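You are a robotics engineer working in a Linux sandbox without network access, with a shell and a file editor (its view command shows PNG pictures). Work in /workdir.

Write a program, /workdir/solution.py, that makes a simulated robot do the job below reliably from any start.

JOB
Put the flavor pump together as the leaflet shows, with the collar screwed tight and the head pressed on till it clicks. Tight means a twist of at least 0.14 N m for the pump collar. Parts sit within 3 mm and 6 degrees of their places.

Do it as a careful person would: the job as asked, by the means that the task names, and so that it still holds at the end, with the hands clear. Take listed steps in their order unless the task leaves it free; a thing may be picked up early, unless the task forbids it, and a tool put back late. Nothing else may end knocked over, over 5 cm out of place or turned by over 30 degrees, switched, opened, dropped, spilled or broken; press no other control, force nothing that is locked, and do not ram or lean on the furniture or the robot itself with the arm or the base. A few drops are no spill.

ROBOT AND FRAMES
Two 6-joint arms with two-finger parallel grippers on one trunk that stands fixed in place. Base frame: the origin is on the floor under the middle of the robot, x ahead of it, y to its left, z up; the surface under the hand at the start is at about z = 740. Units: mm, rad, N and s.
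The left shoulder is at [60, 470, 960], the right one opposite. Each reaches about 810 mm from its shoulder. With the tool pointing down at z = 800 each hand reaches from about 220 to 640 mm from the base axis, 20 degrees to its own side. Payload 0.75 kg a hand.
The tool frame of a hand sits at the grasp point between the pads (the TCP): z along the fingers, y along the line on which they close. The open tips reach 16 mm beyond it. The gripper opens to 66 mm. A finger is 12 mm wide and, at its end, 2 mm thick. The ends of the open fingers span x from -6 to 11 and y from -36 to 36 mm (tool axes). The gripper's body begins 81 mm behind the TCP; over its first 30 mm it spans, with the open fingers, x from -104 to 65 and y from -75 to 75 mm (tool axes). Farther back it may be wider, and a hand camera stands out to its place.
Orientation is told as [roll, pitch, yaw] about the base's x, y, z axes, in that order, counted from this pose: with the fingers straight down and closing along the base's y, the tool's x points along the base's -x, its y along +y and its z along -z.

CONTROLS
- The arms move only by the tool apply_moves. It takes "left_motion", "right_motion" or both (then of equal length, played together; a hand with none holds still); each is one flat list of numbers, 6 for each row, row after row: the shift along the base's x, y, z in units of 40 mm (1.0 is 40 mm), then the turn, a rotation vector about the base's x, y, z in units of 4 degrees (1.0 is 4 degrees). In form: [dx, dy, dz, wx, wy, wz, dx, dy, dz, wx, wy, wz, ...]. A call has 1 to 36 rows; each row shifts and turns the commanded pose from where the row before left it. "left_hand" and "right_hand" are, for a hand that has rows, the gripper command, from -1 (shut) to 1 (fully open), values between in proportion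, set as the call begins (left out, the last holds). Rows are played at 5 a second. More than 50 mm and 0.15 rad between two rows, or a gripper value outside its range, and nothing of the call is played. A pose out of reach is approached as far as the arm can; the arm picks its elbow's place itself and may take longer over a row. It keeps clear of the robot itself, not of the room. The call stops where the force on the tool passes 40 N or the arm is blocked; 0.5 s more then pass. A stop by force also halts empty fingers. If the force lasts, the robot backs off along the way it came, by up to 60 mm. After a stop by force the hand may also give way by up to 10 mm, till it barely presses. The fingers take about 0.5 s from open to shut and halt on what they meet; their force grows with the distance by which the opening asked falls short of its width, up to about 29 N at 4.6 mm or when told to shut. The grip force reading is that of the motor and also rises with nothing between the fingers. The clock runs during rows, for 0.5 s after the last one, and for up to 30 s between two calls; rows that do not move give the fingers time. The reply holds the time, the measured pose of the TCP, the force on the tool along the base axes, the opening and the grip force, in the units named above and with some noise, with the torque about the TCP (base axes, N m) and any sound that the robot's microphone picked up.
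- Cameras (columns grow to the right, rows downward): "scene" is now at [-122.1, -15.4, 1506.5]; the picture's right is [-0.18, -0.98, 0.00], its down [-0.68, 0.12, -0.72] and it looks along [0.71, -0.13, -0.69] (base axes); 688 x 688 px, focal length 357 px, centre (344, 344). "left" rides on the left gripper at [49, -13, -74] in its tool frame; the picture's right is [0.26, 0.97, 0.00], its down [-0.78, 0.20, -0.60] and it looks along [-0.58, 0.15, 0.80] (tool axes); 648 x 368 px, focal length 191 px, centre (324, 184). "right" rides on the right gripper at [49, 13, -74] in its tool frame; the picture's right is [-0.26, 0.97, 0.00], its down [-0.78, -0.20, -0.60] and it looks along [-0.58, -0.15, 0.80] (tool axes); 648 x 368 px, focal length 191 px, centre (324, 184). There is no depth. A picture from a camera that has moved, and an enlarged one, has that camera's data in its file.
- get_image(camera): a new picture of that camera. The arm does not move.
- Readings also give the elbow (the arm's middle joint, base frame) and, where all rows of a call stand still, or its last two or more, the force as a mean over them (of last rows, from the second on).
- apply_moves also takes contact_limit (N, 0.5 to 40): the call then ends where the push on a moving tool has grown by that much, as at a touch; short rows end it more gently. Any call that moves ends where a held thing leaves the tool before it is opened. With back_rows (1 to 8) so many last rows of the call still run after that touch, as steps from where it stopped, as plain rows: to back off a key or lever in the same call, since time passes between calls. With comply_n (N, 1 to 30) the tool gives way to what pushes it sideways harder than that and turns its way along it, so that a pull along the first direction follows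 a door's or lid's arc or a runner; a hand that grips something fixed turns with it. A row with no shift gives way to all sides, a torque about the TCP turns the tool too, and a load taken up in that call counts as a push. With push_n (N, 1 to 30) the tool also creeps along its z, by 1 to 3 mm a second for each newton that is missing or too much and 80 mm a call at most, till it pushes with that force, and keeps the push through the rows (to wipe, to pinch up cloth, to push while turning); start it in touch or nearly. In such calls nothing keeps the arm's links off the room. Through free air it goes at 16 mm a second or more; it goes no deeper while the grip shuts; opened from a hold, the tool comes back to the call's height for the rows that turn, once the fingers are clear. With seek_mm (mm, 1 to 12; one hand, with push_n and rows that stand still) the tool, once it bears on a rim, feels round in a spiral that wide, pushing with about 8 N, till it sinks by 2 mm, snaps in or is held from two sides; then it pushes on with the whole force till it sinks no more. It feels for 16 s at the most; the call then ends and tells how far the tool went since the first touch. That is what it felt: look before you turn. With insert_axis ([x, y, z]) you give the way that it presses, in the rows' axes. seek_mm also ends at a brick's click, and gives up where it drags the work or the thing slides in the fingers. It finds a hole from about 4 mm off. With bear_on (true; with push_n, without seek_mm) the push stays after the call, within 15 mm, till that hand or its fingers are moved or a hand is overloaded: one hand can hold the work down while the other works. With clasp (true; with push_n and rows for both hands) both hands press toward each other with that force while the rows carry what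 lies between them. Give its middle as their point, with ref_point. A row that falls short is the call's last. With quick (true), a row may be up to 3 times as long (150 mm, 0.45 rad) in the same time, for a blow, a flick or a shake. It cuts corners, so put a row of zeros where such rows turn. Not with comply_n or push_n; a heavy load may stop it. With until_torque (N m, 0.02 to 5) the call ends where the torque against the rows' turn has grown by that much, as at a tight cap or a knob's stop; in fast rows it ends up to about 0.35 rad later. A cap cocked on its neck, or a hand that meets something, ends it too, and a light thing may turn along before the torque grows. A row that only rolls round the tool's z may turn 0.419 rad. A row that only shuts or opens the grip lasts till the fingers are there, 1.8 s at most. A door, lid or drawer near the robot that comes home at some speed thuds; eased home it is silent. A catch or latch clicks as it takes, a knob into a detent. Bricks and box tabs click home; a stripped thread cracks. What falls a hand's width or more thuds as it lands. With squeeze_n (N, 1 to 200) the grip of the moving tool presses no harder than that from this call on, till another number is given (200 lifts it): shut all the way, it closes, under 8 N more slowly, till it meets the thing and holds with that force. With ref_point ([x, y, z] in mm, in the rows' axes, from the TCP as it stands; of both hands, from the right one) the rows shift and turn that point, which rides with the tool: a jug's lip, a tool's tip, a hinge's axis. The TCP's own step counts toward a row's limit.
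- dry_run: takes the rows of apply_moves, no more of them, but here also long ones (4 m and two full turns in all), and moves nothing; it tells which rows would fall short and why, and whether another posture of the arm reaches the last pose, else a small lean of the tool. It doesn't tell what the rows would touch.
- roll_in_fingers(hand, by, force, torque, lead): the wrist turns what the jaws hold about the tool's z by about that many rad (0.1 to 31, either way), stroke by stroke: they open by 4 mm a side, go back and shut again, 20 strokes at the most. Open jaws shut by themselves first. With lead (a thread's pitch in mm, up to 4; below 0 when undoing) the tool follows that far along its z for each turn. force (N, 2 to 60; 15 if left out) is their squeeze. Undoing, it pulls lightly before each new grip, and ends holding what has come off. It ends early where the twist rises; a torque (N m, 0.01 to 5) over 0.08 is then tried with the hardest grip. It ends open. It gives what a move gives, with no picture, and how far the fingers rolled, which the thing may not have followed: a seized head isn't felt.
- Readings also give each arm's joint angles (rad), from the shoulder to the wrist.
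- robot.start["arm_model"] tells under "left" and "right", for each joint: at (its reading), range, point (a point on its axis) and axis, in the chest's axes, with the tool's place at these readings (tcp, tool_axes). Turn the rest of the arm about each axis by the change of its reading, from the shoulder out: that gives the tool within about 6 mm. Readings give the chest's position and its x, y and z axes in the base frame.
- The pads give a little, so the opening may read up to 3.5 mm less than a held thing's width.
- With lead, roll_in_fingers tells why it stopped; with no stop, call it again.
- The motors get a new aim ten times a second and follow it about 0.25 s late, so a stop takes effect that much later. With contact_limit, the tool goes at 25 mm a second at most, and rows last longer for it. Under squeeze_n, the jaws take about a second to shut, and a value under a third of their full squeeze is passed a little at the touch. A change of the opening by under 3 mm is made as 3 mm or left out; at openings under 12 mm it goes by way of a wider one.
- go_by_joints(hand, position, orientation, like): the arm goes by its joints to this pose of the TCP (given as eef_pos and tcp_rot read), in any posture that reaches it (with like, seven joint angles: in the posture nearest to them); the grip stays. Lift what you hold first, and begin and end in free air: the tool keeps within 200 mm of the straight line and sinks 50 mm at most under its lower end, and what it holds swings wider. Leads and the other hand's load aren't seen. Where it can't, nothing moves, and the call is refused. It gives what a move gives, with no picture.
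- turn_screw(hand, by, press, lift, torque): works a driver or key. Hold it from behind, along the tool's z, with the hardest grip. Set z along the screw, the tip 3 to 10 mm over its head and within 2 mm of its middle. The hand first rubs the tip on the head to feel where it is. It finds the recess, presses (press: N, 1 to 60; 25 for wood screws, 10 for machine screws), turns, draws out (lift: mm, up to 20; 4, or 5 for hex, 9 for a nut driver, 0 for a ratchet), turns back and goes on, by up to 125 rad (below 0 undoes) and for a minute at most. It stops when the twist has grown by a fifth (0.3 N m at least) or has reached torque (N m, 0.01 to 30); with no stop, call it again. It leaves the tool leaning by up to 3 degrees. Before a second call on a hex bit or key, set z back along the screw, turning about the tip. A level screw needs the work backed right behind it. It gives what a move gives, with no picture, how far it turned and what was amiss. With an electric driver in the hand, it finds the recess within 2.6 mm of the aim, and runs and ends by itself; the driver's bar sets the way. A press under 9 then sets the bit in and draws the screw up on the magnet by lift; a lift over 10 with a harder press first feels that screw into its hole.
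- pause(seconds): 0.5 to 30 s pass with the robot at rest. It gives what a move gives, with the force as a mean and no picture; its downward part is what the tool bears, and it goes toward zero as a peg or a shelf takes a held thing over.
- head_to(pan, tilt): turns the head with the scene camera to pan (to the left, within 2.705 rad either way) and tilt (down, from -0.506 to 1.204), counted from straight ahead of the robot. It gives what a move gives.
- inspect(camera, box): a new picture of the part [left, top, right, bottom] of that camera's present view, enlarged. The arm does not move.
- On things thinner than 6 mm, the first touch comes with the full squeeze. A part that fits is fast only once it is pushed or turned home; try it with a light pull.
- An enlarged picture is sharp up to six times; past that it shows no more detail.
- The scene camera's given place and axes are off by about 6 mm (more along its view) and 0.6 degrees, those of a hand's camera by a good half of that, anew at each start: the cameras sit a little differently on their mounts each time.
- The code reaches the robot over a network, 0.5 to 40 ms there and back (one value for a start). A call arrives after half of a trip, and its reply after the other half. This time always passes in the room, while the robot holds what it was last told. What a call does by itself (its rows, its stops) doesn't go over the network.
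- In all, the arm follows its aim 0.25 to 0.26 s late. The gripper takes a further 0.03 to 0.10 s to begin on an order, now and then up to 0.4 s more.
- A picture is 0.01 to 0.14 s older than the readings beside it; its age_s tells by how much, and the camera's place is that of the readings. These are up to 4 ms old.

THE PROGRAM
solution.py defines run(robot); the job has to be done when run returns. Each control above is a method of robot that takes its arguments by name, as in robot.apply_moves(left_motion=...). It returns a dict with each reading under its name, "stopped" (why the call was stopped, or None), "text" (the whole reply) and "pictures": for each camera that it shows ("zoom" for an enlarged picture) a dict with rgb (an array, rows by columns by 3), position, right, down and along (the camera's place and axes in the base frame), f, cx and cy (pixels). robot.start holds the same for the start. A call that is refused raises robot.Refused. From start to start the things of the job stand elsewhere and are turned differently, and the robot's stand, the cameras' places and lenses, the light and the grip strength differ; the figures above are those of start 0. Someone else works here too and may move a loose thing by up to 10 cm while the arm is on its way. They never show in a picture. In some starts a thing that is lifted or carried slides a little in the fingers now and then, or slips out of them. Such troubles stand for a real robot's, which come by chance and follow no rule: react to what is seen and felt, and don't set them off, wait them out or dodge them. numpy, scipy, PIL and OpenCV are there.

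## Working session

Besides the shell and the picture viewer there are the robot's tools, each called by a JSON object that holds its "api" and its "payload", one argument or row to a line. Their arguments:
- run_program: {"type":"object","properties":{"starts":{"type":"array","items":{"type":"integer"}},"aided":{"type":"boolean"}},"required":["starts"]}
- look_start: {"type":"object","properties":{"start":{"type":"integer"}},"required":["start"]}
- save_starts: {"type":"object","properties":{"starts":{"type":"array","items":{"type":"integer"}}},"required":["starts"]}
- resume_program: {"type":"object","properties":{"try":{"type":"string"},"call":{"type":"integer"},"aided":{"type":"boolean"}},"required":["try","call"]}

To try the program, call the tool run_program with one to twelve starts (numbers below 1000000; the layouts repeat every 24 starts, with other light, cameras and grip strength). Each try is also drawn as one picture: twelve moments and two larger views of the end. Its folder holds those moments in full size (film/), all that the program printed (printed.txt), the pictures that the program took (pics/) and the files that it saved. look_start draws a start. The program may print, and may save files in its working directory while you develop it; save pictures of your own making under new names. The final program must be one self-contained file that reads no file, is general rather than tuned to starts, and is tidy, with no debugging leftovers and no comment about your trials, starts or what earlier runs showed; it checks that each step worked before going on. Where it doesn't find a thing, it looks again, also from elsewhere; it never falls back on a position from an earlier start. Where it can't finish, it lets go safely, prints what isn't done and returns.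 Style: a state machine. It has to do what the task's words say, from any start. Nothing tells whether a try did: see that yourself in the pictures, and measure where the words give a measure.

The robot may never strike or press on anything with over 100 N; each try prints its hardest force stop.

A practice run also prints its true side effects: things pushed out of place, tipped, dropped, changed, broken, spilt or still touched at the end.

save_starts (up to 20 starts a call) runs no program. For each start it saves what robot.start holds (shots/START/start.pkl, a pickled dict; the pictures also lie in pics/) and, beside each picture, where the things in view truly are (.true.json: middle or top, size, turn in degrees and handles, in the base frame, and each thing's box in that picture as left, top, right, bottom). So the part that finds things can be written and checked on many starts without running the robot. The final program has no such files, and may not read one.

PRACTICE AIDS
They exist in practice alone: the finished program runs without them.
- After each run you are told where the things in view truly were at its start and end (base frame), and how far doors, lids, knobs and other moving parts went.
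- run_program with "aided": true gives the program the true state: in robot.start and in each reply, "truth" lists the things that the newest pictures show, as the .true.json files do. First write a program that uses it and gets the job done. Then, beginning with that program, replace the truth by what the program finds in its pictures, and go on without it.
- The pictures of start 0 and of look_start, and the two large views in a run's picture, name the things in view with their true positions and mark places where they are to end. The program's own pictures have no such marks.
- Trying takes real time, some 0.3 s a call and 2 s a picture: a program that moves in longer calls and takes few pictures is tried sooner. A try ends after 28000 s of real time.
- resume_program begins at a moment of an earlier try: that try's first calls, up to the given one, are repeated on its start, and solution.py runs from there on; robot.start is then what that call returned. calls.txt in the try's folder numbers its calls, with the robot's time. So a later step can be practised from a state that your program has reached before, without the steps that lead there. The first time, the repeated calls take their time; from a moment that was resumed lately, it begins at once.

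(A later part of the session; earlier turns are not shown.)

{"api": "run_program", "payload": {
  "starts": [120,121,122,123,124,125,126,127],
  "aided": true
}}

```text
start 120: the program ran to its end; ended at 772 s after 240 calls; force stops 0; side effects: none; picture: runs/030_start120/film.png
truly, at the start (base frame, mm): pump stand middle [537.0, 1.0, 755.0], turned -89.0 degrees; square pump jar middle [621.0, 121.0, 792.0], turned -82.0 degrees; pump barrel middle [565.0, -218.0, 801.0], turned -62.0 degrees; return spring middle [589.0, -262.0, 781.0], turned -62.0 degrees; pump plunger middle [610.0, -302.0, 800.0], turned -62.0 degrees; dose ring middle [406.0, -75.0, 747.0], turned -78.0 degrees; dosing cup middle [458.0, 155.0, 766.0], turned -104.0 degrees; pump collar middle [537.0, 179.0, 757.0], turned -117.0 degrees; pump head middle [383.0, -293.0, 754.0], turned -10.0 degrees; drying block middle [598.0, -279.0, 757.0], turned -62.0 degrees
truly, at the end (base frame, mm): pump stand middle [537.0, 1.0, 755.0], turned -89.0 degrees; square pump jar middle [594.0, 40.0, 822.0], turned -87.0 degrees; pump barrel middle [565.0, -218.0, 801.0], turned -62.0 degrees; return spring middle [589.0, -262.0, 781.0], turned -62.0 degrees; pump plunger middle [610.0, -302.0, 800.0], turned -62.0 degrees; dose ring middle [406.0, -75.0, 747.0], turned -78.0 degrees; dosing cup middle [458.0, 155.0, 766.0], turned -104.0 degrees; pump collar middle [537.0, 179.0, 757.0], turned -117.0 degrees; pump head middle [383.0, -293.0, 754.0], turned -10.0 degrees; hub cap middle [468.0, 445.0, 748.0], turned -90.0 degrees; wing nut middle [463.0, 515.0, 750.0], turned -20.0 degrees; crank grip middle [543.0, 460.0, 760.0], turned -90.0 degrees; wing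 nut middle [463.0, 590.0, 750.0], turned -70.0 degrees; churn crank middle [545.0, 562.0, 754.0], turned -85.0 degrees; drying block middle [598.0, -279.0, 757.0], turned -62.0 degrees; churn bridge middle [628.0, 515.0, 746.0], turned -93.0 degrees
Setback: dropped on purpose
Setback: the jar isn't where it was
Setback: the jar isn't where it was
Setback: the jar isn't where it was
Setback: the jar isn't where it was
Setback: the jar isn't where it was
Setback: the jar isn't where it was
Setback: the jar isn't where it was
Not done: jar into the square pocket; barrel into the jar; ball into the barrel; spring into the barrel; plunger into the barrel; collar screwed on; dose ring onto the stem; cup into the round pocket; head pressed on

start 121: the program ran to its end; ended at 877 s after 384 calls; force stops 0; side effects: none; picture: runs/030_start121/film.png
truly, at the start (base frame, mm): pump stand middle [500.0, -46.0, 755.0], turned -112.0 degrees; square pump jar middle [580.0, 109.0, 792.0], turned -79.0 degrees; pump barrel middle [572.0, -201.0, 801.0], turned -59.0 degrees; return spring middle [598.0, -244.0, 781.0], turned -59.0 degrees; pump plunger middle [621.0, -282.0, 800.0], turned -59.0 degrees; dose ring middle [347.0, -132.0, 747.0], turned -117.0 degrees; dosing cup middle [490.0, 105.0, 766.0], turned -90.0 degrees; pump collar middle [547.0, 199.0, 757.0], turned -126.0 degrees; pump head middle [419.0, -275.0, 754.0], turned 6.0 degrees; drying block middle [608.0, -261.0, 757.0], turned -59.0 degrees
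truly, at the end (base frame, mm): pump stand middle [500.0, -46.0, 755.0], turned -112.0 degrees; square pump jar middle [539.0, -62.0, 800.0], turned -112.0 degrees; pump barrel middle [572.0, -201.0, 801.0], turned -59.0 degrees; return spring middle [598.0, -244.0, 781.0], turned -59.0 degrees; pump plunger middle [621.0, -282.0, 800.0], turned -59.0 degrees; dose ring middle [347.0, -132.0, 747.0], turned -117.0 degrees; dosing cup middle [479.0, 99.0, 766.0], turned -49.0 degrees; pump collar middle [566.0, 272.0, 757.0], turned 142.0 degrees; pump head middle [419.0, -275.0, 754.0], turned 6.0 degrees; hub cap middle [468.0, 445.0, 748.0], turned -90.0 degrees; wing nut middle [463.0, 515.0, 750.0], turned -20.0 degrees; crank grip middle [543.0, 460.0, 760.0], turned -90.0 degrees; wing nut middle [463.0, 590.0, 750.0], turned -70.0 degrees; churn crank middle [545.0, 562.0, 754.0], turned -85.0 degrees; drying block middle [608.0, -261.0, 757.0], turned -59.0 degrees; churn bridge middle [628.0, 515.0, 746.0], turned -93.0 degrees
Setback: dropped on purpose
Setback: the right arm was stopped
Setback: dropped on purpose
Setback: dropped on purpose
The pump is put together.

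start 122: the program ran to its end; ended at 781 s after 279 calls; force stops 0; side effects: none; picture: runs/030_start122/film.png
truly, at the start (base frame, mm): pump stand middle [526.0, -78.0, 755.0], turned -77.0 degrees; square pump jar middle [647.0, 117.0, 792.0], turned -85.0 degrees; pump barrel middle [608.0, -201.0, 801.0], turned -93.0 degrees; return spring middle [605.0, -251.0, 781.0], turned -93.0 degrees; pump plunger middle [602.0, -296.0, 800.0], turned -93.0 degrees; dose ring middle [366.0, -107.0, 747.0], turned -75.0 degrees; dosing cup middle [393.0, 70.0, 766.0], turned -63.0 degrees; pump collar middle [471.0, 123.0, 757.0], turned -104.0 degrees; pump head middle [482.0, -353.0, 754.0], turned -4.0 degrees; drying block middle [604.0, -271.0, 757.0], turned -93.0 degrees
truly, at the end (base frame, mm): pump stand middle [526.0, -78.0, 755.0], turned -77.0 degrees; square pump jar middle [643.0, -48.0, 782.0], turned 13.0 degrees; pump barrel middle [608.0, -201.0, 801.0], turned -93.0 degrees; valve ball middle [600.0, -341.0, 776.0], turned -93.0 degrees; pump plunger middle [602.0, -296.0, 800.0], turned -93.0 degrees; dose ring middle [366.0, -107.0, 747.0], turned -75.0 degrees; dosing cup middle [393.0, 70.0, 766.0], turned -63.0 degrees; pump collar middle [471.0, 123.0, 757.0], turned -104.0 degrees; pump head middle [482.0, -353.0, 754.0], turned -4.0 degrees; hub cap middle [468.0, 445.0, 748.0], turned -90.0 degrees; wing nut middle [463.0, 515.0, 750.0], turned -20.0 degrees; crank grip middle [543.0, 460.0, 760.0], turned -90.0 degrees; wing nut middle [463.0, 590.0, 750.0], turned -70.0 degrees; churn crank middle [545.0, 562.0, 754.0], turned -85.0 degrees; drying block middle [604.0, -271.0, 757.0], turned -93.0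 degrees; churn bridge middle [628.0, 515.0, 746.0], turned -93.0 degrees
Setback: the jar isn't where it was
Setback: dropped on purpose
Setback: dropped on purpose
Setback: no hand can take the jar to its place
Setback: no hand can take the jar to its place
Setback: no hand can take the jar to its place
Setback: no hand can take the jar to its place
Setback: no hand can take the jar to its place
Not done: jar into the square pocket; barrel into the jar; ball into the barrel; spring into the barrel; plunger into the barrel; collar screwed on; dose ring onto the stem; cup into the round pocket; head pressed on

start 123: the program ran to its end; ended at 1464 s after 531 calls; force stops 0; side effects: none; picture: runs/030_start123/film.png
truly, at the start (base frame, mm): pump stand middle [530.0, -44.0, 755.0], turned -124.0 degrees; square pump jar middle [638.0, 116.0, 792.0], turned -91.0 degrees; pump barrel middle [617.0, -198.0, 801.0], turned -103.0 degrees; valve ball middle [586.0, -334.0, 776.0], turned -103.0 degrees; return spring middle [606.0, -247.0, 781.0], turned -103.0 degrees; pump plunger middle [596.0, -291.0, 800.0], turned -103.0 degrees; dose ring middle [493.0, -231.0, 747.0], turned -59.0 degrees; dosing cup middle [469.0, 156.0, 766.0], turned -65.0 degrees; pump collar middle [562.0, 195.0, 757.0], turned -80.0 degrees; pump head middle [365.0, -222.0, 754.0], turned -17.0 degrees; drying block middle [601.0, -266.0, 757.0], turned -103.0 degrees; flavor pump leaflet middle [798.0, -130.0, 873.0], turned -93.0 degrees
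truly, at the end (base frame, mm): pump stand middle [530.0, -44.0, 755.0], turned -124.0 degrees; square pump jar middle [564.0, -68.0, 800.0], turned 146.0 degrees; pump barrel middle [617.0, -198.0, 801.0], turned -103.0 degrees; return spring middle [606.0, -247.0, 781.0], turned -103.0 degrees; pump plunger middle [596.0, -291.0, 800.0], turned -103.0 degrees; dose ring middle [493.0, -231.0, 747.0], turned -59.0 degrees; dosing cup middle [469.0, 156.0, 766.0], turned -65.0 degrees; pump collar middle [562.0, 195.0, 757.0], turned -80.0 degrees; pump head middle [365.0, -222.0, 754.0], turned -17.0 degrees; hub cap middle [468.0, 445.0, 748.0], turned -90.0 degrees; wing nut middle [463.0, 515.0, 750.0], turned -20.0 degrees; crank grip middle [543.0, 460.0, 760.0], turned -90.0 degrees; wing nut middle [463.0, 590.0, 750.0], turned -70.0 degrees; churn crank middle [545.0, 562.0, 754.0], turned -85.0 degrees; drying block middle [601.0, -266.0, 757.0], turned -103.0 degrees; churn bridge middle [628.0, 515.0, 746.0], turned -93.0 degrees
Setback: dropped on purpose
Setback: the jar isn't where it was
Setback: the jar isn't where it was
Setback: dropped on purpose
Setback: dropped on purpose
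The pump is put together.

start 124: the program ran to its end; ended at 991 s after 409 calls; force stops 0; side effects: none; picture: runs/030_start124/film.png
truly, at the start (base frame, mm): pump stand middle [505.0, -16.0, 755.0], turned -60.0 degrees; square pump jar middle [624.0, 133.0, 792.0], turned -64.0 degrees; pump barrel middle [618.0, -237.0, 801.0], turned -109.0 degrees; valve ball middle [572.0, -369.0, 776.0], turned -109.0 degrees; return spring middle [602.0, -284.0, 781.0], turned -109.0 degrees; pump plunger middle [587.0, -326.0, 800.0], turned -109.0 degrees; dose ring middle [565.0, -156.0, 747.0], turned -115.0 degrees; dosing cup middle [434.0, 163.0, 766.0], turned -111.0 degrees; pump collar middle [495.0, 251.0, 757.0], turned -74.0 degrees; pump head middle [352.0, -268.0, 754.0], turned -5.0 degrees; drying block middle [595.0, -303.0, 757.0], turned -109.0 degrees
truly, at the end (base frame, mm): pump stand middle [505.0, -16.0, 755.0], turned -60.0 degrees; square pump jar middle [377.0, 8.0, 768.0], turned -117.0 degrees; pump barrel middle [618.0, -237.0, 801.0], turned -109.0 degrees; return spring middle [602.0, -284.0, 781.0], turned -109.0 degrees; pump plunger middle [587.0, -326.0, 800.0], turned -109.0 degrees; dose ring middle [565.0, -156.0, 747.0], turned -115.0 degrees; dosing cup middle [434.0, 162.0, 766.0], turned -112.0 degrees; pump collar middle [495.0, 251.0, 757.0], turned -74.0 degrees; pump head middle [352.0, -268.0, 754.0], turned -5.0 degrees; hub cap middle [468.0, 445.0, 748.0], turned -90.0 degrees; wing nut middle [463.0, 515.0, 750.0], turned -20.0 degrees; crank grip middle [543.0, 460.0, 760.0], turned -90.0 degrees; wing nut middle [463.0, 590.0, 750.0], turned -70.0 degrees; drying block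 middle [595.0, -303.0, 757.0], turned -109.0 degrees; churn crank middle [545.0, 562.0, 754.0], turned -85.0 degrees; churn bridge middle [628.0, 515.0, 746.0], turned -93.0 degrees
Setback: the jar isn't where it was
Setback: dropped on purpose
Setback: dropped on purpose
Setback: dropped on purpose
Setback: the right arm was stopped
Setback: the right arm was stopped
Setback: the left arm was stopped
Setback: the left arm was stopped
Not done: jar into the square pocket; barrel into the jar; ball into the barrel; spring into the barrel; plunger into the barrel; collar screwed on; dose ring onto the stem; cup into the round pocket; head pressed on

start 125: the program ran to its end; ended at 1944 s after 684 calls; force stops 0; side effects: none; picture: runs/030_start125/film.png
truly, at the start (base frame, mm): pump stand middle [523.0, -63.0, 755.0], turned -65.0 degrees; square pump jar middle [561.0, 103.0, 792.0], turned -85.0 degrees; pump barrel middle [601.0, -198.0, 801.0], turned -106.0 degrees; return spring middle [587.0, -246.0, 781.0], turned -106.0 degrees; pump plunger middle [574.0, -289.0, 800.0], turned -106.0 degrees; dose ring middle [463.0, -180.0, 747.0], turned -127.0 degrees; dosing cup middle [476.0, 189.0, 766.0], turned -64.0 degrees; pump collar middle [508.0, 266.0, 757.0], turned -116.0 degrees; pump head middle [455.0, -277.0, 754.0], turned -33.0 degrees; drying block middle [581.0, -265.0, 757.0], turned -106.0 degrees
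truly, at the end (base frame, mm): pump stand middle [523.0, -63.0, 755.0], turned -65.0 degrees; square pump jar middle [545.0, -53.0, 795.0], turned -155.0 degrees; pump barrel middle [601.0, -198.0, 801.0], turned -106.0 degrees; return spring middle [587.0, -246.0, 781.0], turned -106.0 degrees; pump plunger middle [574.0, -289.0, 800.0], turned -106.0 degrees; dose ring middle [463.0, -180.0, 747.0], turned -127.0 degrees; dosing cup middle [460.0, 280.0, 761.0], turned 14.0 degrees; pump collar middle [508.0, 266.0, 757.0], turned -116.0 degrees; pump head middle [455.0, -277.0, 754.0], turned -33.0 degrees; hub cap middle [468.0, 445.0, 748.0], turned -90.0 degrees; wing nut middle [463.0, 515.0, 750.0], turned -20.0 degrees; crank grip middle [543.0, 460.0, 760.0], turned -90.0 degrees; wing nut middle [463.0, 590.0, 750.0], turned -70.0 degrees; drying block middle [581.0, -265.0, 757.0], turned -106.0 degrees; churn crank middle [545.0, 562.0, 754.0], turned -85.0 degrees; churn bridge middle [628.0, 515.0, 746.0], turned -93.0 degrees
Setback: dropped on purpose
Setback: the right arm was stopped
Setback: dropped on purpose
Setback: dropped on purpose
Setback: the jar isn't where it should be
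Setback: the jar isn't where it should be
Setback: the jar isn't in its place
Setback: the jar isn't in its place
Not done: jar into the square pocket; barrel into the jar; ball into the barrel; spring into the barrel; plunger into the barrel; collar screwed on; dose ring onto the stem; cup into the round pocket; head pressed on

start 126: the program ran to its end; ended at 633 s after 329 calls; force stops 0; side effects: none; picture: runs/030_start126/film.png
truly, at the start (base frame, mm): pump stand middle [502.0, -62.0, 755.0], turned -75.0 degrees; square pump jar middle [580.0, 80.0, 792.0], turned -77.0 degrees; pump barrel middle [572.0, -224.0, 801.0], turned -94.0 degrees; return spring middle [568.0, -274.0, 781.0], turned -94.0 degrees; pump plunger middle [565.0, -319.0, 800.0], turned -94.0 degrees; dose ring middle [402.0, -190.0, 747.0], turned -87.0 degrees; dosing cup middle [360.0, 42.0, 766.0], turned -77.0 degrees; pump collar middle [542.0, 237.0, 757.0], turned -124.0 degrees; pump head middle [429.0, -300.0, 754.0], turned -29.0 degrees; drying block middle [567.0, -294.0, 757.0], turned -94.0 degrees
truly, at the end (base frame, mm): pump stand middle [502.0, -62.0, 755.0], turned -75.0 degrees; square pump jar middle [544.0, -51.0, 800.0], turned 15.0 degrees; pump barrel middle [572.0, -224.0, 801.0], turned -94.0 degrees; return spring middle [568.0, -274.0, 781.0], turned -94.0 degrees; pump plunger middle [565.0, -319.0, 800.0], turned -94.0 degrees; dose ring middle [402.0, -190.0, 747.0], turned -87.0 degrees; dosing cup middle [360.0, 42.0, 766.0], turned -77.0 degrees; pump collar middle [542.0, 237.0, 757.0], turned -124.0 degrees; pump head middle [429.0, -300.0, 754.0], turned -29.0 degrees; hub cap middle [468.0, 445.0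, 748.0], turned -90.0 degrees; wing nut middle [463.0, 515.0, 750.0], turned -20.0 degrees; crank grip middle [543.0, 460.0, 760.0], turned -90.0 degrees; drying block middle [567.0, -294.0, 757.0], turned -94.0 degrees; wing nut middle [463.0, 590.0, 750.0], turned -70.0 degrees; churn crank middle [545.0, 562.0, 754.0], turned -85.0 degrees; churn bridge middle [628.0, 515.0, 746.0], turned -93.0 degrees
Setback: dropped on purpose
Setback: dropped on purpose
Setback: dropped on purpose
The pump is put together.

start 127: the program ran to its end; ended at 2911 s after 957 calls; force stops 0; side effects: none; picture: runs/030_start127/film.png
truly, at the start (base frame, mm): pump stand middle [496.0, -33.0, 755.0], turned -96.0 degrees; square pump jar middle [563.0, 93.0, 792.0], turned -94.0 degrees; pump barrel middle [566.0, -229.0, 801.0], turned -71.0 degrees; return spring middle [582.0, -276.0, 781.0], turned -71.0 degrees; pump plunger middle [597.0, -319.0, 800.0], turned -71.0 degrees; dose ring middle [458.0, -163.0, 747.0], turned -130.0 degrees; dosing cup middle [386.0, 80.0, 766.0], turned -83.0 degrees; pump collar middle [474.0, 91.0, 757.0], turned -90.0 degrees; pump head middle [365.0, -308.0, 754.0], turned -22.0 degrees; drying block middle [589.0, -295.0, 757.0], turned -71.0 degrees
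truly, at the end (base frame, mm): pump stand middle [496.0, -33.0, 755.0], turned -96.0 degrees; square pump jar middle [538.0, -37.0, 800.0], turned -6.0 degrees; pump barrel middle [568.0, -235.0, 801.0], turned -70.0 degrees; return spring middle [584.0, -281.0, 781.0], turned -70.0 degrees; pump plunger middle [599.0, -323.0, 800.0], turned -70.0 degrees; dosing cup middle [386.0, 80.0, 766.0], turned -83.0 degrees; pump collar middle [453.0, 79.0, 757.0], turned -80.0 degrees; pump head middle [365.0, -308.0, 754.0], turned -22.0 degrees; hub cap middle [468.0, 445.0, 748.0], turned -90.0 degrees; wing nut middle [463.0, 515.0, 750.0], turned -20.0 degrees; crank grip middle [543.0, 460.0, 760.0], turned -90.0 degrees; wing nut middle [463.0, 590.0, 750.0], turned -70.0 degrees; drying block middle [591.0, -300.0, 757.0], turned -70.0 degrees; churn crank middle [545.0, 562.0, 754.0], turned -85.0 degrees; churn bridge middle [628.0, 515.0, 746.0], turned -93.0 degrees
Setback: dropped on purpose
Setback: dropped on purpose
Setback: dropped on purpose
Setback: the jar isn't in its place
Setback: the jar isn't in its place
The pump is put together.
```

```bash
cd /workdir/runs; for s in 120 121 122 124; do echo == $s; grep -E "drop |made out|plan|truth jar|!!|gripped|stop|sunk|seated|found" 030_start$s/say.txt | grep -v "on purpose" | cut -c1-150 | head -42; done; grep -h "MB" 030*/say.txt | awk '{print $NF}' | sort -n | tail -1
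```

```text
== 120
  plan left 6.21 50.0 99 
  gripped [-0.43 -0.37 -0.28] 35.5
  drop jar 0.74 [591.39  32.6  844.63] 51.47
  made out 2 jar [659.  41. 760.] None []
   truth jar [594.0, 40.0, 822.0] [770.0, 875.0] -87.0 0 @ 84
  made out 3 jar [719.  90. 760.] None []
   truth jar [594.0, 40.0, 822.0] [770.0, 875.0] -87.0 0 @ 94
  made out 4 jar [602.  98. 760.] None []
   truth jar [594.0, 40.0, 822.0] [770.0, 875.0] -87.0 0 @ 104
  made out 5 jar [638.  90. 760.] None []
   truth jar [594.0, 40.0, 822.0] [770.0, 875.0] -87.0 0 @ 113
  made out 6 jar [622.07 113.99 794.95] None []
   truth jar [594.0, 40.0, 822.0] [770.0, 875.0] -87.0 0 @ 123
  found jar 1.39 [629.17  35.34 740.  ] 5.39
  plan left 8.94 55.0 99 
!! Setback: the jar isn't where it was
  made out 8 jar [629.17  35.34 792.5 ] None []
   truth jar [594.0, 40.0, 822.0] [770.0, 875.0] -87.0 0 @ 142
  found jar 1.39 [629.01  35.15 740.  ] 5.49
  plan left 9.72 50.0 99 
!! Setback: the jar isn't where it was
  made out 10 jar [629.01  35.15 792.5 ] None []
   truth jar [594.0, 40.0, 822.0] [770.0, 875.0] -87.0 0 @ 160
  found jar 1.39 [629.12  35.43 740.  ] 4.97
  plan left 12.82 65.0 99 
!! Setback: the jar isn't where it was
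  made out 12 jar [629.12  35.43 792.5 ] None []
   truth jar [594.0, 40.0, 822.0] [770.0, 875.0] -87.0 0 @ 179
  found jar 1.38 [629.02  35.27 740.  ] 5.16
  plan left 13.46 70.0 99 
!! Setback: the jar isn't where it was
  made out 14 jar [629.02  35.27 792.5 ] None []
   truth jar [594.0, 40.0, 822.0] [770.0, 875.0] -87.0 0 @ 197
  found jar 1.42 [628.89  35.18 740.  ] 5.2
  plan left 14.91 55.0 99 
!! Setback: the jar isn't where it was
  made out 16 jar [628.89  35.18 792.5 ] None []
   truth jar [594.0, 40.0, 822.0] [770.0, 875.0] -87.0 0 @ 215
  found jar 1.4 [628.92  35.19 740.  ] 4.93
  plan left 15.57 50.0 99 
!! Setback: the jar isn't where it was
  made out 18 jar [628.92  35.19 792.5 ] None []
== 121
  plan left 7.5 50.0 99 
  gripped [-0.38  0.22 -1.52] 34.8
  drop jar 0.16 [576.34 111.29 859.59] 66.64
  made out 2 collar [575. 282. 760.] [562.5  274.57 758.81] [(237, 0, -139, 49), (199, 179, 27, 87)]
  made out 3 jar [533. 189. 760.] [514.81 187.82 765.37] [(115, 90, 148, 89)]
   truth jar [516.0, 186.0, 768.0] [740.0, 796.0] 148.0 90 @ 96
  made out 4 jar [514.81 187.82 765.37] [514.07 188.51 766.65] [(130, 90, 148, 0)]
   truth jar [516.0, 186.0, 768.0] [740.0, 796.0] 148.0 90 @ 106
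  made out 5 cup [476.  90. 760.] [468.59 104.36 765.19] [(139, 0, -76, 76)]
  plan left 1.69 10.25 55 [ -0.87  -0.5    0.   375.47 146.25 768.28]
  gripped [ 0.48 -0.2  -0.91] 55.7
  made out 9 jar [335.  90. 760.] [334.43 117.01 767.54] [(140, 89, -150, 0)]
   truth jar [336.0, 115.0, 768.0] [740.0, 796.0] -150.0 90 @ 174
  made out 10 jar [334.43 117.01 767.54] [334.07 116.57 767.22] [(139, 88, -150, 89)]
   truth jar [336.0, 115.0, 768.0] [740.0, 796.0] -150.0 90 @ 184
  plan right 4.87 48.97 55 
  stop right None reach [313.7   91.65 844.54] 66.1
!! Setback: the right arm was stopped
  plan left 9.9 33.97 55 
  gripped [-0.03  0.03 -1.11] 55.7
  drop jar 0.26 [375.65  69.13 843.7 ] 62.46
  made out 14 jar [368.  98. 760.] [376.15  84.73 767.55] [(123, 89, -173, 89), (92, 89, 6, 0)]
   truth jar [377.0, 83.0, 768.0] [740.0, 796.0] 96.0 90 @ 240
  made out 15 jar [376.15  84.73 767.55] [376.44  84.85 766.87] [(144, 90, -173, 89)]
   truth jar [377.0, 83.0, 768.0] [740.0, 796.0] 96.0 90 @ 250
  plan right 7.81 50.23 55 
  gripped [ 0.12  0.96 -0.13] 55.7
  drop jar 0.11 [374.14  84.59 886.26] 117.46
  made out 18 jar [383.  90. 760.] [404.06 113.64 767.25] [(126, 89, 163, 0)]
   truth jar [405.0, 112.0, 768.0] [740.0, 796.0] 73.0 90 @ 304
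  made out 19 jar [404.06 113.64 767.25] [403.24 113.4  768.62] [(129, 90, 163, 88)]
   truth jar [405.0, 112.0, 768.0] [740.0, 796.0] 73.0 90 @ 314
  plan left 11.74 35.15 55 
  gripped [-0.52  0.48 -0.82] 55.7
  sunk 19.89 [-0.25  0.44] 4.62 55.7
  seated [ 0.47 -0.24  0.82] [-0.08  0.04 -0.77]
   truth jar [539.0, -62.0, 800.0] [748.0, 853.0] -112.0 0 @ 382
!! The pump is put together.
== 122
  plan left 4.43 45.0 99 [  0.   0.   1. 340.   0. 740.]
!! Setback: the jar isn't where it was
  made out 1 jar [689.  98. 760.] None []
   truth jar [612.0, 65.0, 792.0] [740.0, 845.0] -80.0 0 @ 50
  made out 2 jar [617.  65. 760.] None []
   truth jar [612.0, 65.0, 792.0] [740.0, 845.0] -80.0 0 @ 60
  made out 3 jar [719.  90. 760.] None []
   truth jar [612.0, 65.0, 792.0] [740.0, 845.0] -80.0 0 @ 70
  made out 4 jar [716.  23. 760.] None []
   truth jar [612.0, 65.0, 792.0] [740.0, 845.0] -80.0 0 @ 79
  made out 5 jar [650.44 111.74 792.5 ] [615.71  58.39 792.64] [(111, 0, 155, 33)]
   truth jar [612.0, 65.0, 792.0] [740.0, 845.0] -80.0 0 @ 89
  plan left 4.73 45.8 99 [  0.   0.   1. 340.   0. 740.]
  gripped [ 0.55 -0.52  0.  ] 34.8
  plan right 1.76 35.0 99 
  gripped [-0.02  0.06 -0.27] 35.5
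  drop jar 0.83 [530.16 -59.81 842.5 ] 48.6
  made out 11 jar [632. -67. 760.] [525.66 -64.   822.93] [(123, 0, -82, 84)]
   truth jar [524.0, -58.0, 822.0] [770.0, 875.0] -178.0 0 @ 191
  plan right 1.86 35.14 99 
  gripped [ 0.26  0.02 -0.27] 35.5
  drop jar 0.54 [548.98 -72.59 846.67] 53.52
  made out 14 jar [677. -67. 760.] [646.03 -53.85 780.78] [(107, 120, 20, 4)]
   truth jar [643.0, -48.0, 782.0] [729.0, 834.0] 13.0 121 @ 247
  made out 15 jar [646.03 -53.85 780.78] [646.37 -53.83 780.63] [(121, 120, 20, 4)]
   truth jar [643.0, -48.0, 782.0] [729.0, 834.0] 13.0 121 @ 256
!! Setback: no hand can take the jar to its place
!! Setback: no hand can take the jar to its place
!! Setback: no hand can take the jar to its place
!! Setback: no hand can take the jar to its place
!! Setback: no hand can take the jar to its place
!! Not done: jar into the square pocket; barrel into the jar; ball into the barrel; spring into the barrel; plunger into the barrel; collar screwed on
== 124
  plan left 3.15 40.0 99 
!! Setback: the jar isn't where it was
  made out 1 jar [719. 216. 760.] [657.2  211.49 791.69] [(123, 0, -139, 72)]
   truth jar [656.0, 211.0, 792.0] [740.0, 845.0] -66.0 0 @ 50
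  plan left 3.15 40.02 99 
  gripped [ 0.02  0.75 -1.65] 34.8
  drop jar 0.57 [601.53 106.53 844.79] 50.24
  made out 4 jar [557.  90. 760.] None []
   truth jar [518.0, 134.0, 777.0] [738.0, 817.0] -106.0 90 @ 105
  made out 5 jar [509. 153. 760.] [519.29 133.85 775.1 ] [(125, 89, 163, 46)]
   truth jar [518.0, 134.0, 777.0] [738.0, 817.0] -106.0 90 @ 115
  made out 6 jar [519.29 133.85 775.1 ] [518.89 134.42 775.26] [(189, 89, 163, 46), (104, 88, -16, 43)]
   truth jar [518.0, 134.0, 777.0] [738.0, 817.0] -106.0 90 @ 125
  plan left 53.35 25.2 99 
  gripped [ 0.46 -0.81 -0.65] 34.8
  drop jar 0.03 [514.26 134.43 811.13] 33.85
  made out 9 jar [515. 141. 760.] [526.16 134.93 775.44] [(129, 89, 163, 46)]
   truth jar [525.0, 135.0, 777.0] [738.0, 817.0] -106.0 90 @ 182
  made out 10 jar [526.16 134.93 775.44] [525.89 135.4  775.35] [(184, 89, 164, 46), (98, 88, -16, 43)]
   truth jar [525.0, 135.0, 777.0] [738.0, 817.0] -106.0 90 @ 192
  plan left 45.13 21.01 99 [  0.   0.   1. 340. 180. 740.]
  gripped [ 0.34 -0.96 -1.23] 34.8
  plan left 3.76 40.0 99 
  gripped [ 0.2  -0.86 -0.57] 35.1
  drop jar 0.44 [394.04  99.89 855.53] 57.64
  made out 16 jar [389.  17. 760.] [376.56   7.11 767.5 ] [(175, 88, -117, 0)]
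   truth jar [377.0, 8.0, 768.0] [740.0, 796.0] -117.0 90 @ 278
  made out 17 jar [376.56   7.11 767.5 ] [377.02   6.97 767.8 ] [(180, 88, -117, 0)]
   truth jar [377.0, 8.0, 768.0] [740.0, 796.0] -117.0 90 @ 288
  plan right 7.24 23.92 55 [ -0.    -1.     0.   330.    52.5  768.03]
  stop right stopped in row 6 (right hand): the force on the tool changed by as much as was asked; the commanded pose now lies on the row's line, as f
!! Setback: the right arm was stopped
  plan right 8.33 8.92 55 [ -0.    -1.     0.   330.   -67.5  768.03]
  stop right stopped in row 6 (right hand): the force on the tool changed by as much as was asked; the commanded pose now lies on the row's line, as f
!! Setback: the right arm was stopped
  plan left 10.11 16.08 55 [  0.     1.     0.   330.   187.5  768.03]
  stop left stopped in row 6 (left hand): the force on the tool changed by as much as was asked; the commanded pose now lies on the row's line, as far
!! Setback: the left arm was stopped
  plan left 11.57 1.09 55 [  0.     1.     0.   330.    67.5  768.03]
  stop left stopped in row 6 (left hand): the force on the tool changed by as much as was asked; the commanded pose now lies on the row's line, as far
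!! Setback: the left arm was stopped
!! Not done: jar into the square pocket; barrel into the jar; ball into the barrel; spring into the barrel; plunger into the barrel; collar screwed on
370
```

```bash
cd /workdir/runs; for s in 123 125 127; do echo == $s; grep -E "drop |made out|plan|truth jar|!!|gripped|stop|sunk|seated|found" 030_start$s/say.txt | grep -v "on purpose" | awk '/made out/{printf "%s", substr($0,1,125); next} /truth/{print "  T", $3,$4,$5,$8,$9; next} {print substr($0,1,110)}' | head -60; done
```

```text
== 123
  plan left 13.0 60.0 99 
  gripped [-0.01 -0.91 -1.05] 35.3
  drop jar 0.16 [635.62 112.99 845.5 ] 52.16
  made out 2 jar [578.  90. 760.] None []  T [547.0, 122.0, 768.0] -94.0 90
  made out 3 jar [500. 105. 760.] None []  T [547.0, 122.0, 768.0] -94.0 90
  made out 4 jar [719.  90. 760.] None []  T [547.0, 122.0, 768.0] -94.0 90
  made out 5 jar [647. 129. 760.] [571.47  59.27 804.65] [(44, 42, -2, 22)]  T [547.0, 122.0, 768.0] -94.0 90
  made out 6 jar [571.47  59.27 804.65] None []  T [547.0, 122.0, 768.0] -94.0 90
  made out 7 jar [638.75 112.25 792.85] None []  T [547.0, 122.0, 768.0] -94.0 90
  made out 8 jar [547. 117. 760.] None []  T [547.0, 122.0, 768.0] -94.0 90
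  made out 9 jar [717. -98. 760.] None []  T [547.0, 122.0, 768.0] -94.0 90
  made out 10 jar [717.  41. 760.] None []  T [547.0, 122.0, 768.0] -94.0 90
  made out 11 jar [717. -17. 760.] None []  T [547.0, 122.0, 768.0] -94.0 90
  made out 12 jar [638.75 112.25 792.85] None []  T [547.0, 122.0, 768.0] -94.0 90
  found jar 1.31 [518.63 116.99 740.  ] 66.88
  plan left 13.39 65.0 99 
!! Setback: the jar isn't where it was
  made out 14 jar [578.  90. 760.] None []  T [547.0, 122.0, 768.0] -94.0 90
  made out 15 jar [500. 105. 760.] None []  T [547.0, 122.0, 768.0] -94.0 90
  made out 16 jar [719.  90. 760.] None []  T [547.0, 122.0, 768.0] -94.0 90
  made out 17 jar [647. 129. 760.] None []  T [547.0, 122.0, 768.0] -94.0 90
  made out 18 jar [518.63 116.99 792.5 ] [546.59 118.47 767.3 ] [(134, 89, 175, 89)]  T [547.0, 122.0, 768.0] -94.0 90
  made out 19 jar [546.59 118.47 767.3 ] [546.57 118.63 767.04] [(121, 89, 175, 89)]  T [547.0, 122.0, 768.0] -94.0 90
  plan left 3.42 19.69 55 [ -0.87  -0.5    0.   375.47 146.25 768.24]
!! Setback: the jar isn't where it was
  made out 22 jar [620.  98. 760.] [616.39  93.99 767.04] [(139, 90, 176, 88)]  T [617.0, 98.0, 768.0] -94.0 90
  made out 23 jar [616.39  93.99 767.04] [616.57  94.52 767.04] [(124, 90, 175, 89)]  T [617.0, 98.0, 768.0] -94.0 90
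  plan left 6.52 40.03 55 [  0.   0.   1. 340. 180. 740.]
  gripped [ 0.16 -0.17 -0.26] 55.4
  plan right 6.67 50.0 99 
  gripped [ 0.1  -0.66 -1.14] 34.7
  drop jar 0.58 [511.64  20.31 873.62] 80.69
  made out 29 jar [578.  20. 760.] [504.29  13.44 822.63] [(152, 0, 160, 89)]  T [505.0, 17.0, 822.0] 159.0 0
  plan right 2.8 40.18 99 
  gripped [ 0.37  0.35 -0.99] 35.6
  drop jar 0.25 [502.22  12.23 854.48] 61.38
  made out 32 jar [587.  -1. 760.] [489.99  -5.07 822.52] [(131, 0, -125, 24)]  T [491.0, -3.0, 822.0] 169.0 0
  plan right 2.21 35.34 99 
  gripped [-0.92  0.57 -1.69] 34.7
  sunk 19.14 [-3.25 -1.34] 5.11 34.4
  seated [ 0.28 -0.55  0.56] [-0.09 -0.04 -1.52]
  T [564.0, -68.0, 800.0] 146.0 0
!! The pump is put together.
== 125
  plan left 8.1 50.0 99 
  gripped [-0.03  0.02 -0.79] 35.0
  drop jar 0.32 [557.45  66.2  856.35] 61.16
  made out 2 jar [494.  98. 760.] [469.64  90.75 766.2 ] [(120, 89, 142, 88)]  T [469.0, 95.0, 768.0] -127.0 90
  made out 3 jar [469.64  90.75 766.2 ] [469.31  90.94 765.8 ] [(133, 90, 142, 0)]  T [469.0, 95.0, 768.0] -127.0 90
  made out 4 cup [458. 279. 760.] [461.27 276.52 761.53] [(153, 86, 106, 87)]  made out 5 cup [461.27 276.52 761.53] [461.4  276.62 761.23] [(148, 86, 106, 0)]  plan left 1.92 15.13 55 [ -0.87  -0.5    0.   375.47 146.25 768.05]
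  gripped [-0.64  0.3  -1.47] 55.5
  made out 9 jar [335.  90. 760.] [333.51 116.78 767.51] [(138, 89, -150, 0)]  T [333.0, 119.0, 768.0] -59.0 90
  made out 10 jar [333.51 116.78 767.51] [332.61 116.62 767.49] [(130, 88, -150, 88)]  T [333.0, 119.0, 768.0] -59.0 90
  plan right 5.02 48.82 55 
  stop right None reach [317.95  77.64 845.91] 65.9
!! Setback: the right arm was stopped
  plan left 8.59 28.83 55 
  gripped [-0.01  0.48  0.44] 55.5
  drop jar 0.5 [400.1  -14.27 837.56] 35.43
  made out 13 jar [362. -34. 760.] [350.69 -36.68 767.07] [(102, 89, -78, 87)]  T [354.0, -34.0, 768.0] -84.0 90
  made out 14 jar [350.69 -36.68 767.07] None []  T [354.0, -34.0, 768.0] -84.0 90
  made out 15 jar [335.  90. 760.] None []  T [354.0, -34.0, 768.0] -84.0 90
  made out 16 jar [383. 153. 760.] None []  T [354.0, -34.0, 768.0] -84.0 90
  made out 17 jar [331.35 114.87 767.42] None []  T [354.0, -34.0, 768.0] -84.0 90
  made out 18 jar [367. -42. 760.] None []  T [354.0, -34.0, 768.0] -84.0 90
  made out 19 jar [364. -12. 760.] [350.47 -37.15 767.59] [(97, 88, -78, 87)]  T [354.0, -34.0, 768.0] -84.0 90
  made out 20 jar [350.47 -37.15 767.59] [350.53 -35.89 766.57] [(115, 90, -77, 88)]  T [354.0, -34.0, 768.0] -84.0 90
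  plan right 6.75 45.62 55 
  gripped [ 0.54  0.15 -0.84] 55.7
  drop jar 0.43 [424.54 -58.11 864.37] 67.52
  made out 23 jar [422.  44. 760.] [424.92  38.14 766.78] [(120, 88, -15, 89)]  T [425.0, 42.0, 768.0] -16.0 90
  made out 24 jar [424.92  38.14 766.78] [425.4   37.95 767.17] [(125, 90, -16, 0), (87, 91, 164, 89)]  T [425.0, 42.0, 768.0] -16.0 90
  plan left 5.09 39.2 55 [  0.87  -0.5    0.   284.53 -93.75 768.15]
  gripped [-0.14  0.93 -0.73] 55.5
  made out 28 jar [ 350. -160.  760.] [ 332.14 -119.94  767.11] [(116, 88, -31, 89)]  T [334.0, -118.0, 768.0] -30.0 90
  made out 29 jar [ 332.14 -119.94  767.11] [ 331.6  -120.25  767.45] [(128, 89, -31, 2)]  T [334.0, -118.0, 768.0] -30.0 90
  plan right 3.6 44.82 55 
  gripped [ 0.33  0.2  -1.32] 57.4
!! Setback: the jar isn't where it should be
!! Setback: the jar isn't where it should be
  sunk 21.35 [-2.38 -2.53] 4.98 55.9
!! Setback: the jar isn't in its place
  T [545.0, -53.0, 795.0] -155.0 65
  made out 46 jar [611. -43. 760.] [542.5  -56.82 794.74] [(101, 64, -155, 89)]  T [545.0, -53.0, 795.0] -155.0 65
  made out 47 jar [542.5  -56.82 794.74] None []  T [545.0, -53.0, 795.0] -155.0 65
  made out 48 jar [ 353. -160.  760.] None []  T [545.0, -53.0, 795.0] -155.0 65
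  made out 49 jar [559.   -49.14 801.9 ] None []  T [545.0, -53.0, 795.0] -155.0 65
  made out 50 jar [ 717. -104.  760.] [ 730.91 -125.35  776.32] [(81, 89, -86, 11)]  T [545.0, -53.0, 795.0] -155.0 65
  made out 51 jar [ 730.91 -125.35  776.32] None []  T [545.0, -53.0, 795.0] -155.0 65
  made out 52 jar [717. -23. 760.] None []  T [545.0, -53.0, 795.0] -155.0 65
  made out 53 jar [346. 102. 760.] None []  T [545.0, -53.0, 795.0] -155.0 65
  made out 54 jar [717.  56. 760.] None []  T [545.0, -53.0, 795.0] -155.0 65
  made out 55 jar [559.   -49.14 801.9 ] None []  T [545.0, -53.0, 795.0] -155.0 65
!! Setback: the jar isn't in its place
  T [545.0, -53.0, 795.0] -155.0 65
!! Not done: jar into the square pocket; barrel into the jar; ball into the barrel; spring into the barrel; pl
== 127
  plan left 5.23 50.0 99 
  gripped [-0.16 -0.05 -0.59] 35.4
  drop jar 0.38 [559.02  83.94 859.07] 65.98
  made out 2 collar [458.  86. 760.] [456.37  82.66 758.53] [(218, 0, -138, 78), (181, 179, 35, 35)]  made out 3 jar [551. 174. 760.] [536.25 177.51 768.73] [(106, 89, 116, 0)]  T [532.0, 172.0, 768.0] 115.0 90
  made out 4 jar [536.25 177.51 768.73] [535.49 177.01 768.03] [(125, 89, 116, 0)]  T [532.0, 172.0, 768.0] 115.0 90
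  plan left 4.84 44.29 55 [   0.    0.    1.  340. -120.  740.]
  gripped [ 0.16 -0.02 -1.53] 55.4
  plan right 2.83 40.0 99 
  gripped [ 0.24  0.02 -0.35] 34.7
  drop jar 0.82 [512.14 -69.71 859.66] 61.49
  made out 10 dose ring [ 425. -160.  760.] [ 437.49 -153.6   748.21] [(86, 0, 177, 32)]  made out 11 jar [ 482. -161.  760.] [ 462.61 -191.56  774.5 ] [(88, 103, -78, 89)]  T [457.0, -194.0, 775.0] -78.0 105
  made out 12 jar [ 462.61 -191.56  774.5 ] [ 462.84 -190.39  775.15] [(130, 103, -78, 1)]  T [457.0, -194.0, 775.0] -78.0 105
  plan right 6.18 53.51 55 
  gripped [ 0.3  -0.05 -1.43] 55.4
  drop jar 0.85 [535.65 -57.67 871.25] 71.56
  made out 15 dose ring [ 419. -160.  760.] None []  made out 16 dose ring [ 422. -191.  760.] None []  made out 17 dose ring [ 491. -160.  760.] None []  made out 18 dose ring [ 518. -218.  760.] None []  made out 19 dose ring [ 437.49 -153.6   748.21] None []  made out 20 jar [ 452. -160.  760.] [ 441.67 -167.29  768.82] [(103, 89, -87, 86)]  T [437.0, -170.0, 768.0] 92.0 90
  made out 21 jar [ 441.67 -167.29  768.82] None []  T [437.0, -170.0, 768.0] 92.0 90
  made out 22 jar [ 479. -224.  760.] [ 484.84 -155.55  805.95] [(47, 30, 2, 33)]  T [437.0, -170.0, 768.0] 92.0 90
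  made out 23 jar [ 484.84 -155.55  805.95] None []  T [437.0, -170.0, 768.0] 92.0 90
  made out 24 jar [ 527. -161.  760.] None []  T [437.0, -170.0, 768.0] 92.0 90
  made out 25 jar [ 398. -215.  760.] None []  T [437.0, -170.0, 768.0] 92.0 90
  made out 26 jar [ 462.95 -191.66  773.65] None []  T [437.0, -170.0, 768.0] 92.0 90
  made out 27 jar [ 420. -170.  760.] None []  T [437.0, -170.0, 768.0] 92.0 90
  made out 28 jar [ 457. -156.  760.] None []  T [437.0, -170.0, 768.0] 92.0 90
  made out 29 jar [ 717. -110.  760.] None []  T [437.0, -170.0, 768.0] 92.0 90
  made out 30 jar [350. 405. 760.] None []  T [437.0, -170.0, 768.0] 92.0 90
  made out 31 jar [ 462.95 -191.66  773.65] None []  T [437.0, -170.0, 768.0] 92.0 90
!! Setback: the jar isn't in its place
  T [437.0, -170.0, 768.0] 92.0 90
  made out 34 dose ring [ 419. -136.  760.] None []  made out 35 dose ring [ 422. -191.  760.] None []  made out 36 dose ring [ 491. -160.  760.] None []  made out 37 dose ring [ 518. -218.  760.] None []  made out 38 dose ring [ 437.49 -153.6   748.21] None []  made out 39 jar [ 452. -160.  760.] [ 441.59 -167.6   768.75] [(98, 89, -87, 86)]  T [437.0, -170.0, 768.0] 92.0 90
  made out 40 jar [ 441.59 -167.6   768.75] None []  T [437.0, -170.0, 768.0] 92.0 90
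  made out 41 jar [ 479. -224.  760.] None []  T [437.0, -170.0, 768.0] 92.0 90
  made out 42 jar [ 527. -161.  760.] None []  T [437.0, -170.0, 768.0] 92.0 90
  made out 43 jar [ 398. -215.  760.] None []  T [437.0, -170.0, 768.0] 92.0 90
  made out 44 jar [543.42 -33.79 800.5 ] None []  T [437.0, -170.0, 768.0] 92.0 90
  made out 45 jar [ 420. -170.  760.] None []  T [437.0, -170.0, 768.0] 92.0 90
  made out 46 jar [ 457. -153.  760.] [ 441.92 -167.12  768.77] [(99, 89, -88, 87)]  T [437.0, -170.0, 768.0] 92.0 90
  made out 47 jar [ 441.92 -167.12  768.77] None []  T [437.0, -170.0, 768.0] 92.0 90
  made out 48 jar [ 717. -113.  760.] None []  T [437.0, -170.0, 768.0] 92.0 90
  made out 49 jar [350. 402. 760.] None []  T [437.0, -170.0, 768.0] 92.0 90
  made out 50 jar [543.42 -33.79 800.5 ] None []  T [437.0, -170.0, 768.0] 92.0 90
!! Setback: the jar isn't in its place
  T [437.0, -170.0, 768.0] 92.0 90
  made out 53 dose ring [ 419. -160.  760.] None []  made out 54 dose ring [ 416. -130.  760.] None []  made out 55 dose ring [ 422. -191.  760.] None []  made out 56 dose ring [ 491. -160.  760.] None []  made out 57 dose ring [ 437.49 -153.6   748.21] None []  made out 58 jar [ 452. -160.  760.] [ 441.68 -167.45  768.68] [(99, 89, -87, 86)]  T [437.0, -170.0, 768.0] 92.0 90
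  made out 59 jar [ 441.68 -167.45  768.68] None []  T [437.0, -170.0, 768.0] 92.0 90
  made out 60 jar [ 479. -224.  760.] [ 485.35 -159.03  802.65] [(49, 31, 0, 1)]  T [437.0, -170.0, 768.0] 92.0 90
  made out 61 jar [ 485.35 -159.03  802.65] None []  T [437.0, -170.0, 768.0] 92.0 90
  made out 62 jar [ 527. -161.  760.] None []  T [437.0, -170.0, 768.0] 92.0 90
  made out 63 jar [ 398. -215.  760.] None []  T [437.0, -170.0, 768.0] 92.0 90
  made out 64 jar [543.05 -33.7  800.9 ] None []  T [437.0, -170.0, 768.0] 92.0 90
  made out 65 jar [ 420. -170.  760.] [ 442.5  -166.85  768.75] [(104, 89, -87, 2)]  T [437.0, -170.0, 768.0] 92.0 90
  made out 66 jar [ 442.5  -166.85  768.75] None []  T [437.0, -170.0, 768.0] 92.0 90
  made out 67 jar [ 457. -156.  760.] None []  T [437.0, -170.0, 768.0] 92.0 90
  made out 68 jar [ 717. -110.  760.] None []  T [437.0, -170.0, 768.0] 92.0 90
  made out 69 jar [ 446. -189.  760.] [ 442.55 -166.86  768.99] [(100, 89, -87, 1)]  T [437.0, -170.0, 768.0] 92.0 90
  made out 70 jar [ 442.55 -166.86  768.99] [ 441.66 -166.51  769.46] [(115, 91, -86, 87)]  T [437.0, -170.0, 768.0] 92.0 90
  plan right 5.19 41.95 55 
  gripped [ 0.66  0.1  -1.28] 57.1
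  sunk 1.3 [-1.06 -0.98] 6.21 57.1
  sunk 20.2 [-0.53 -0.25] 5.43 56.8
```

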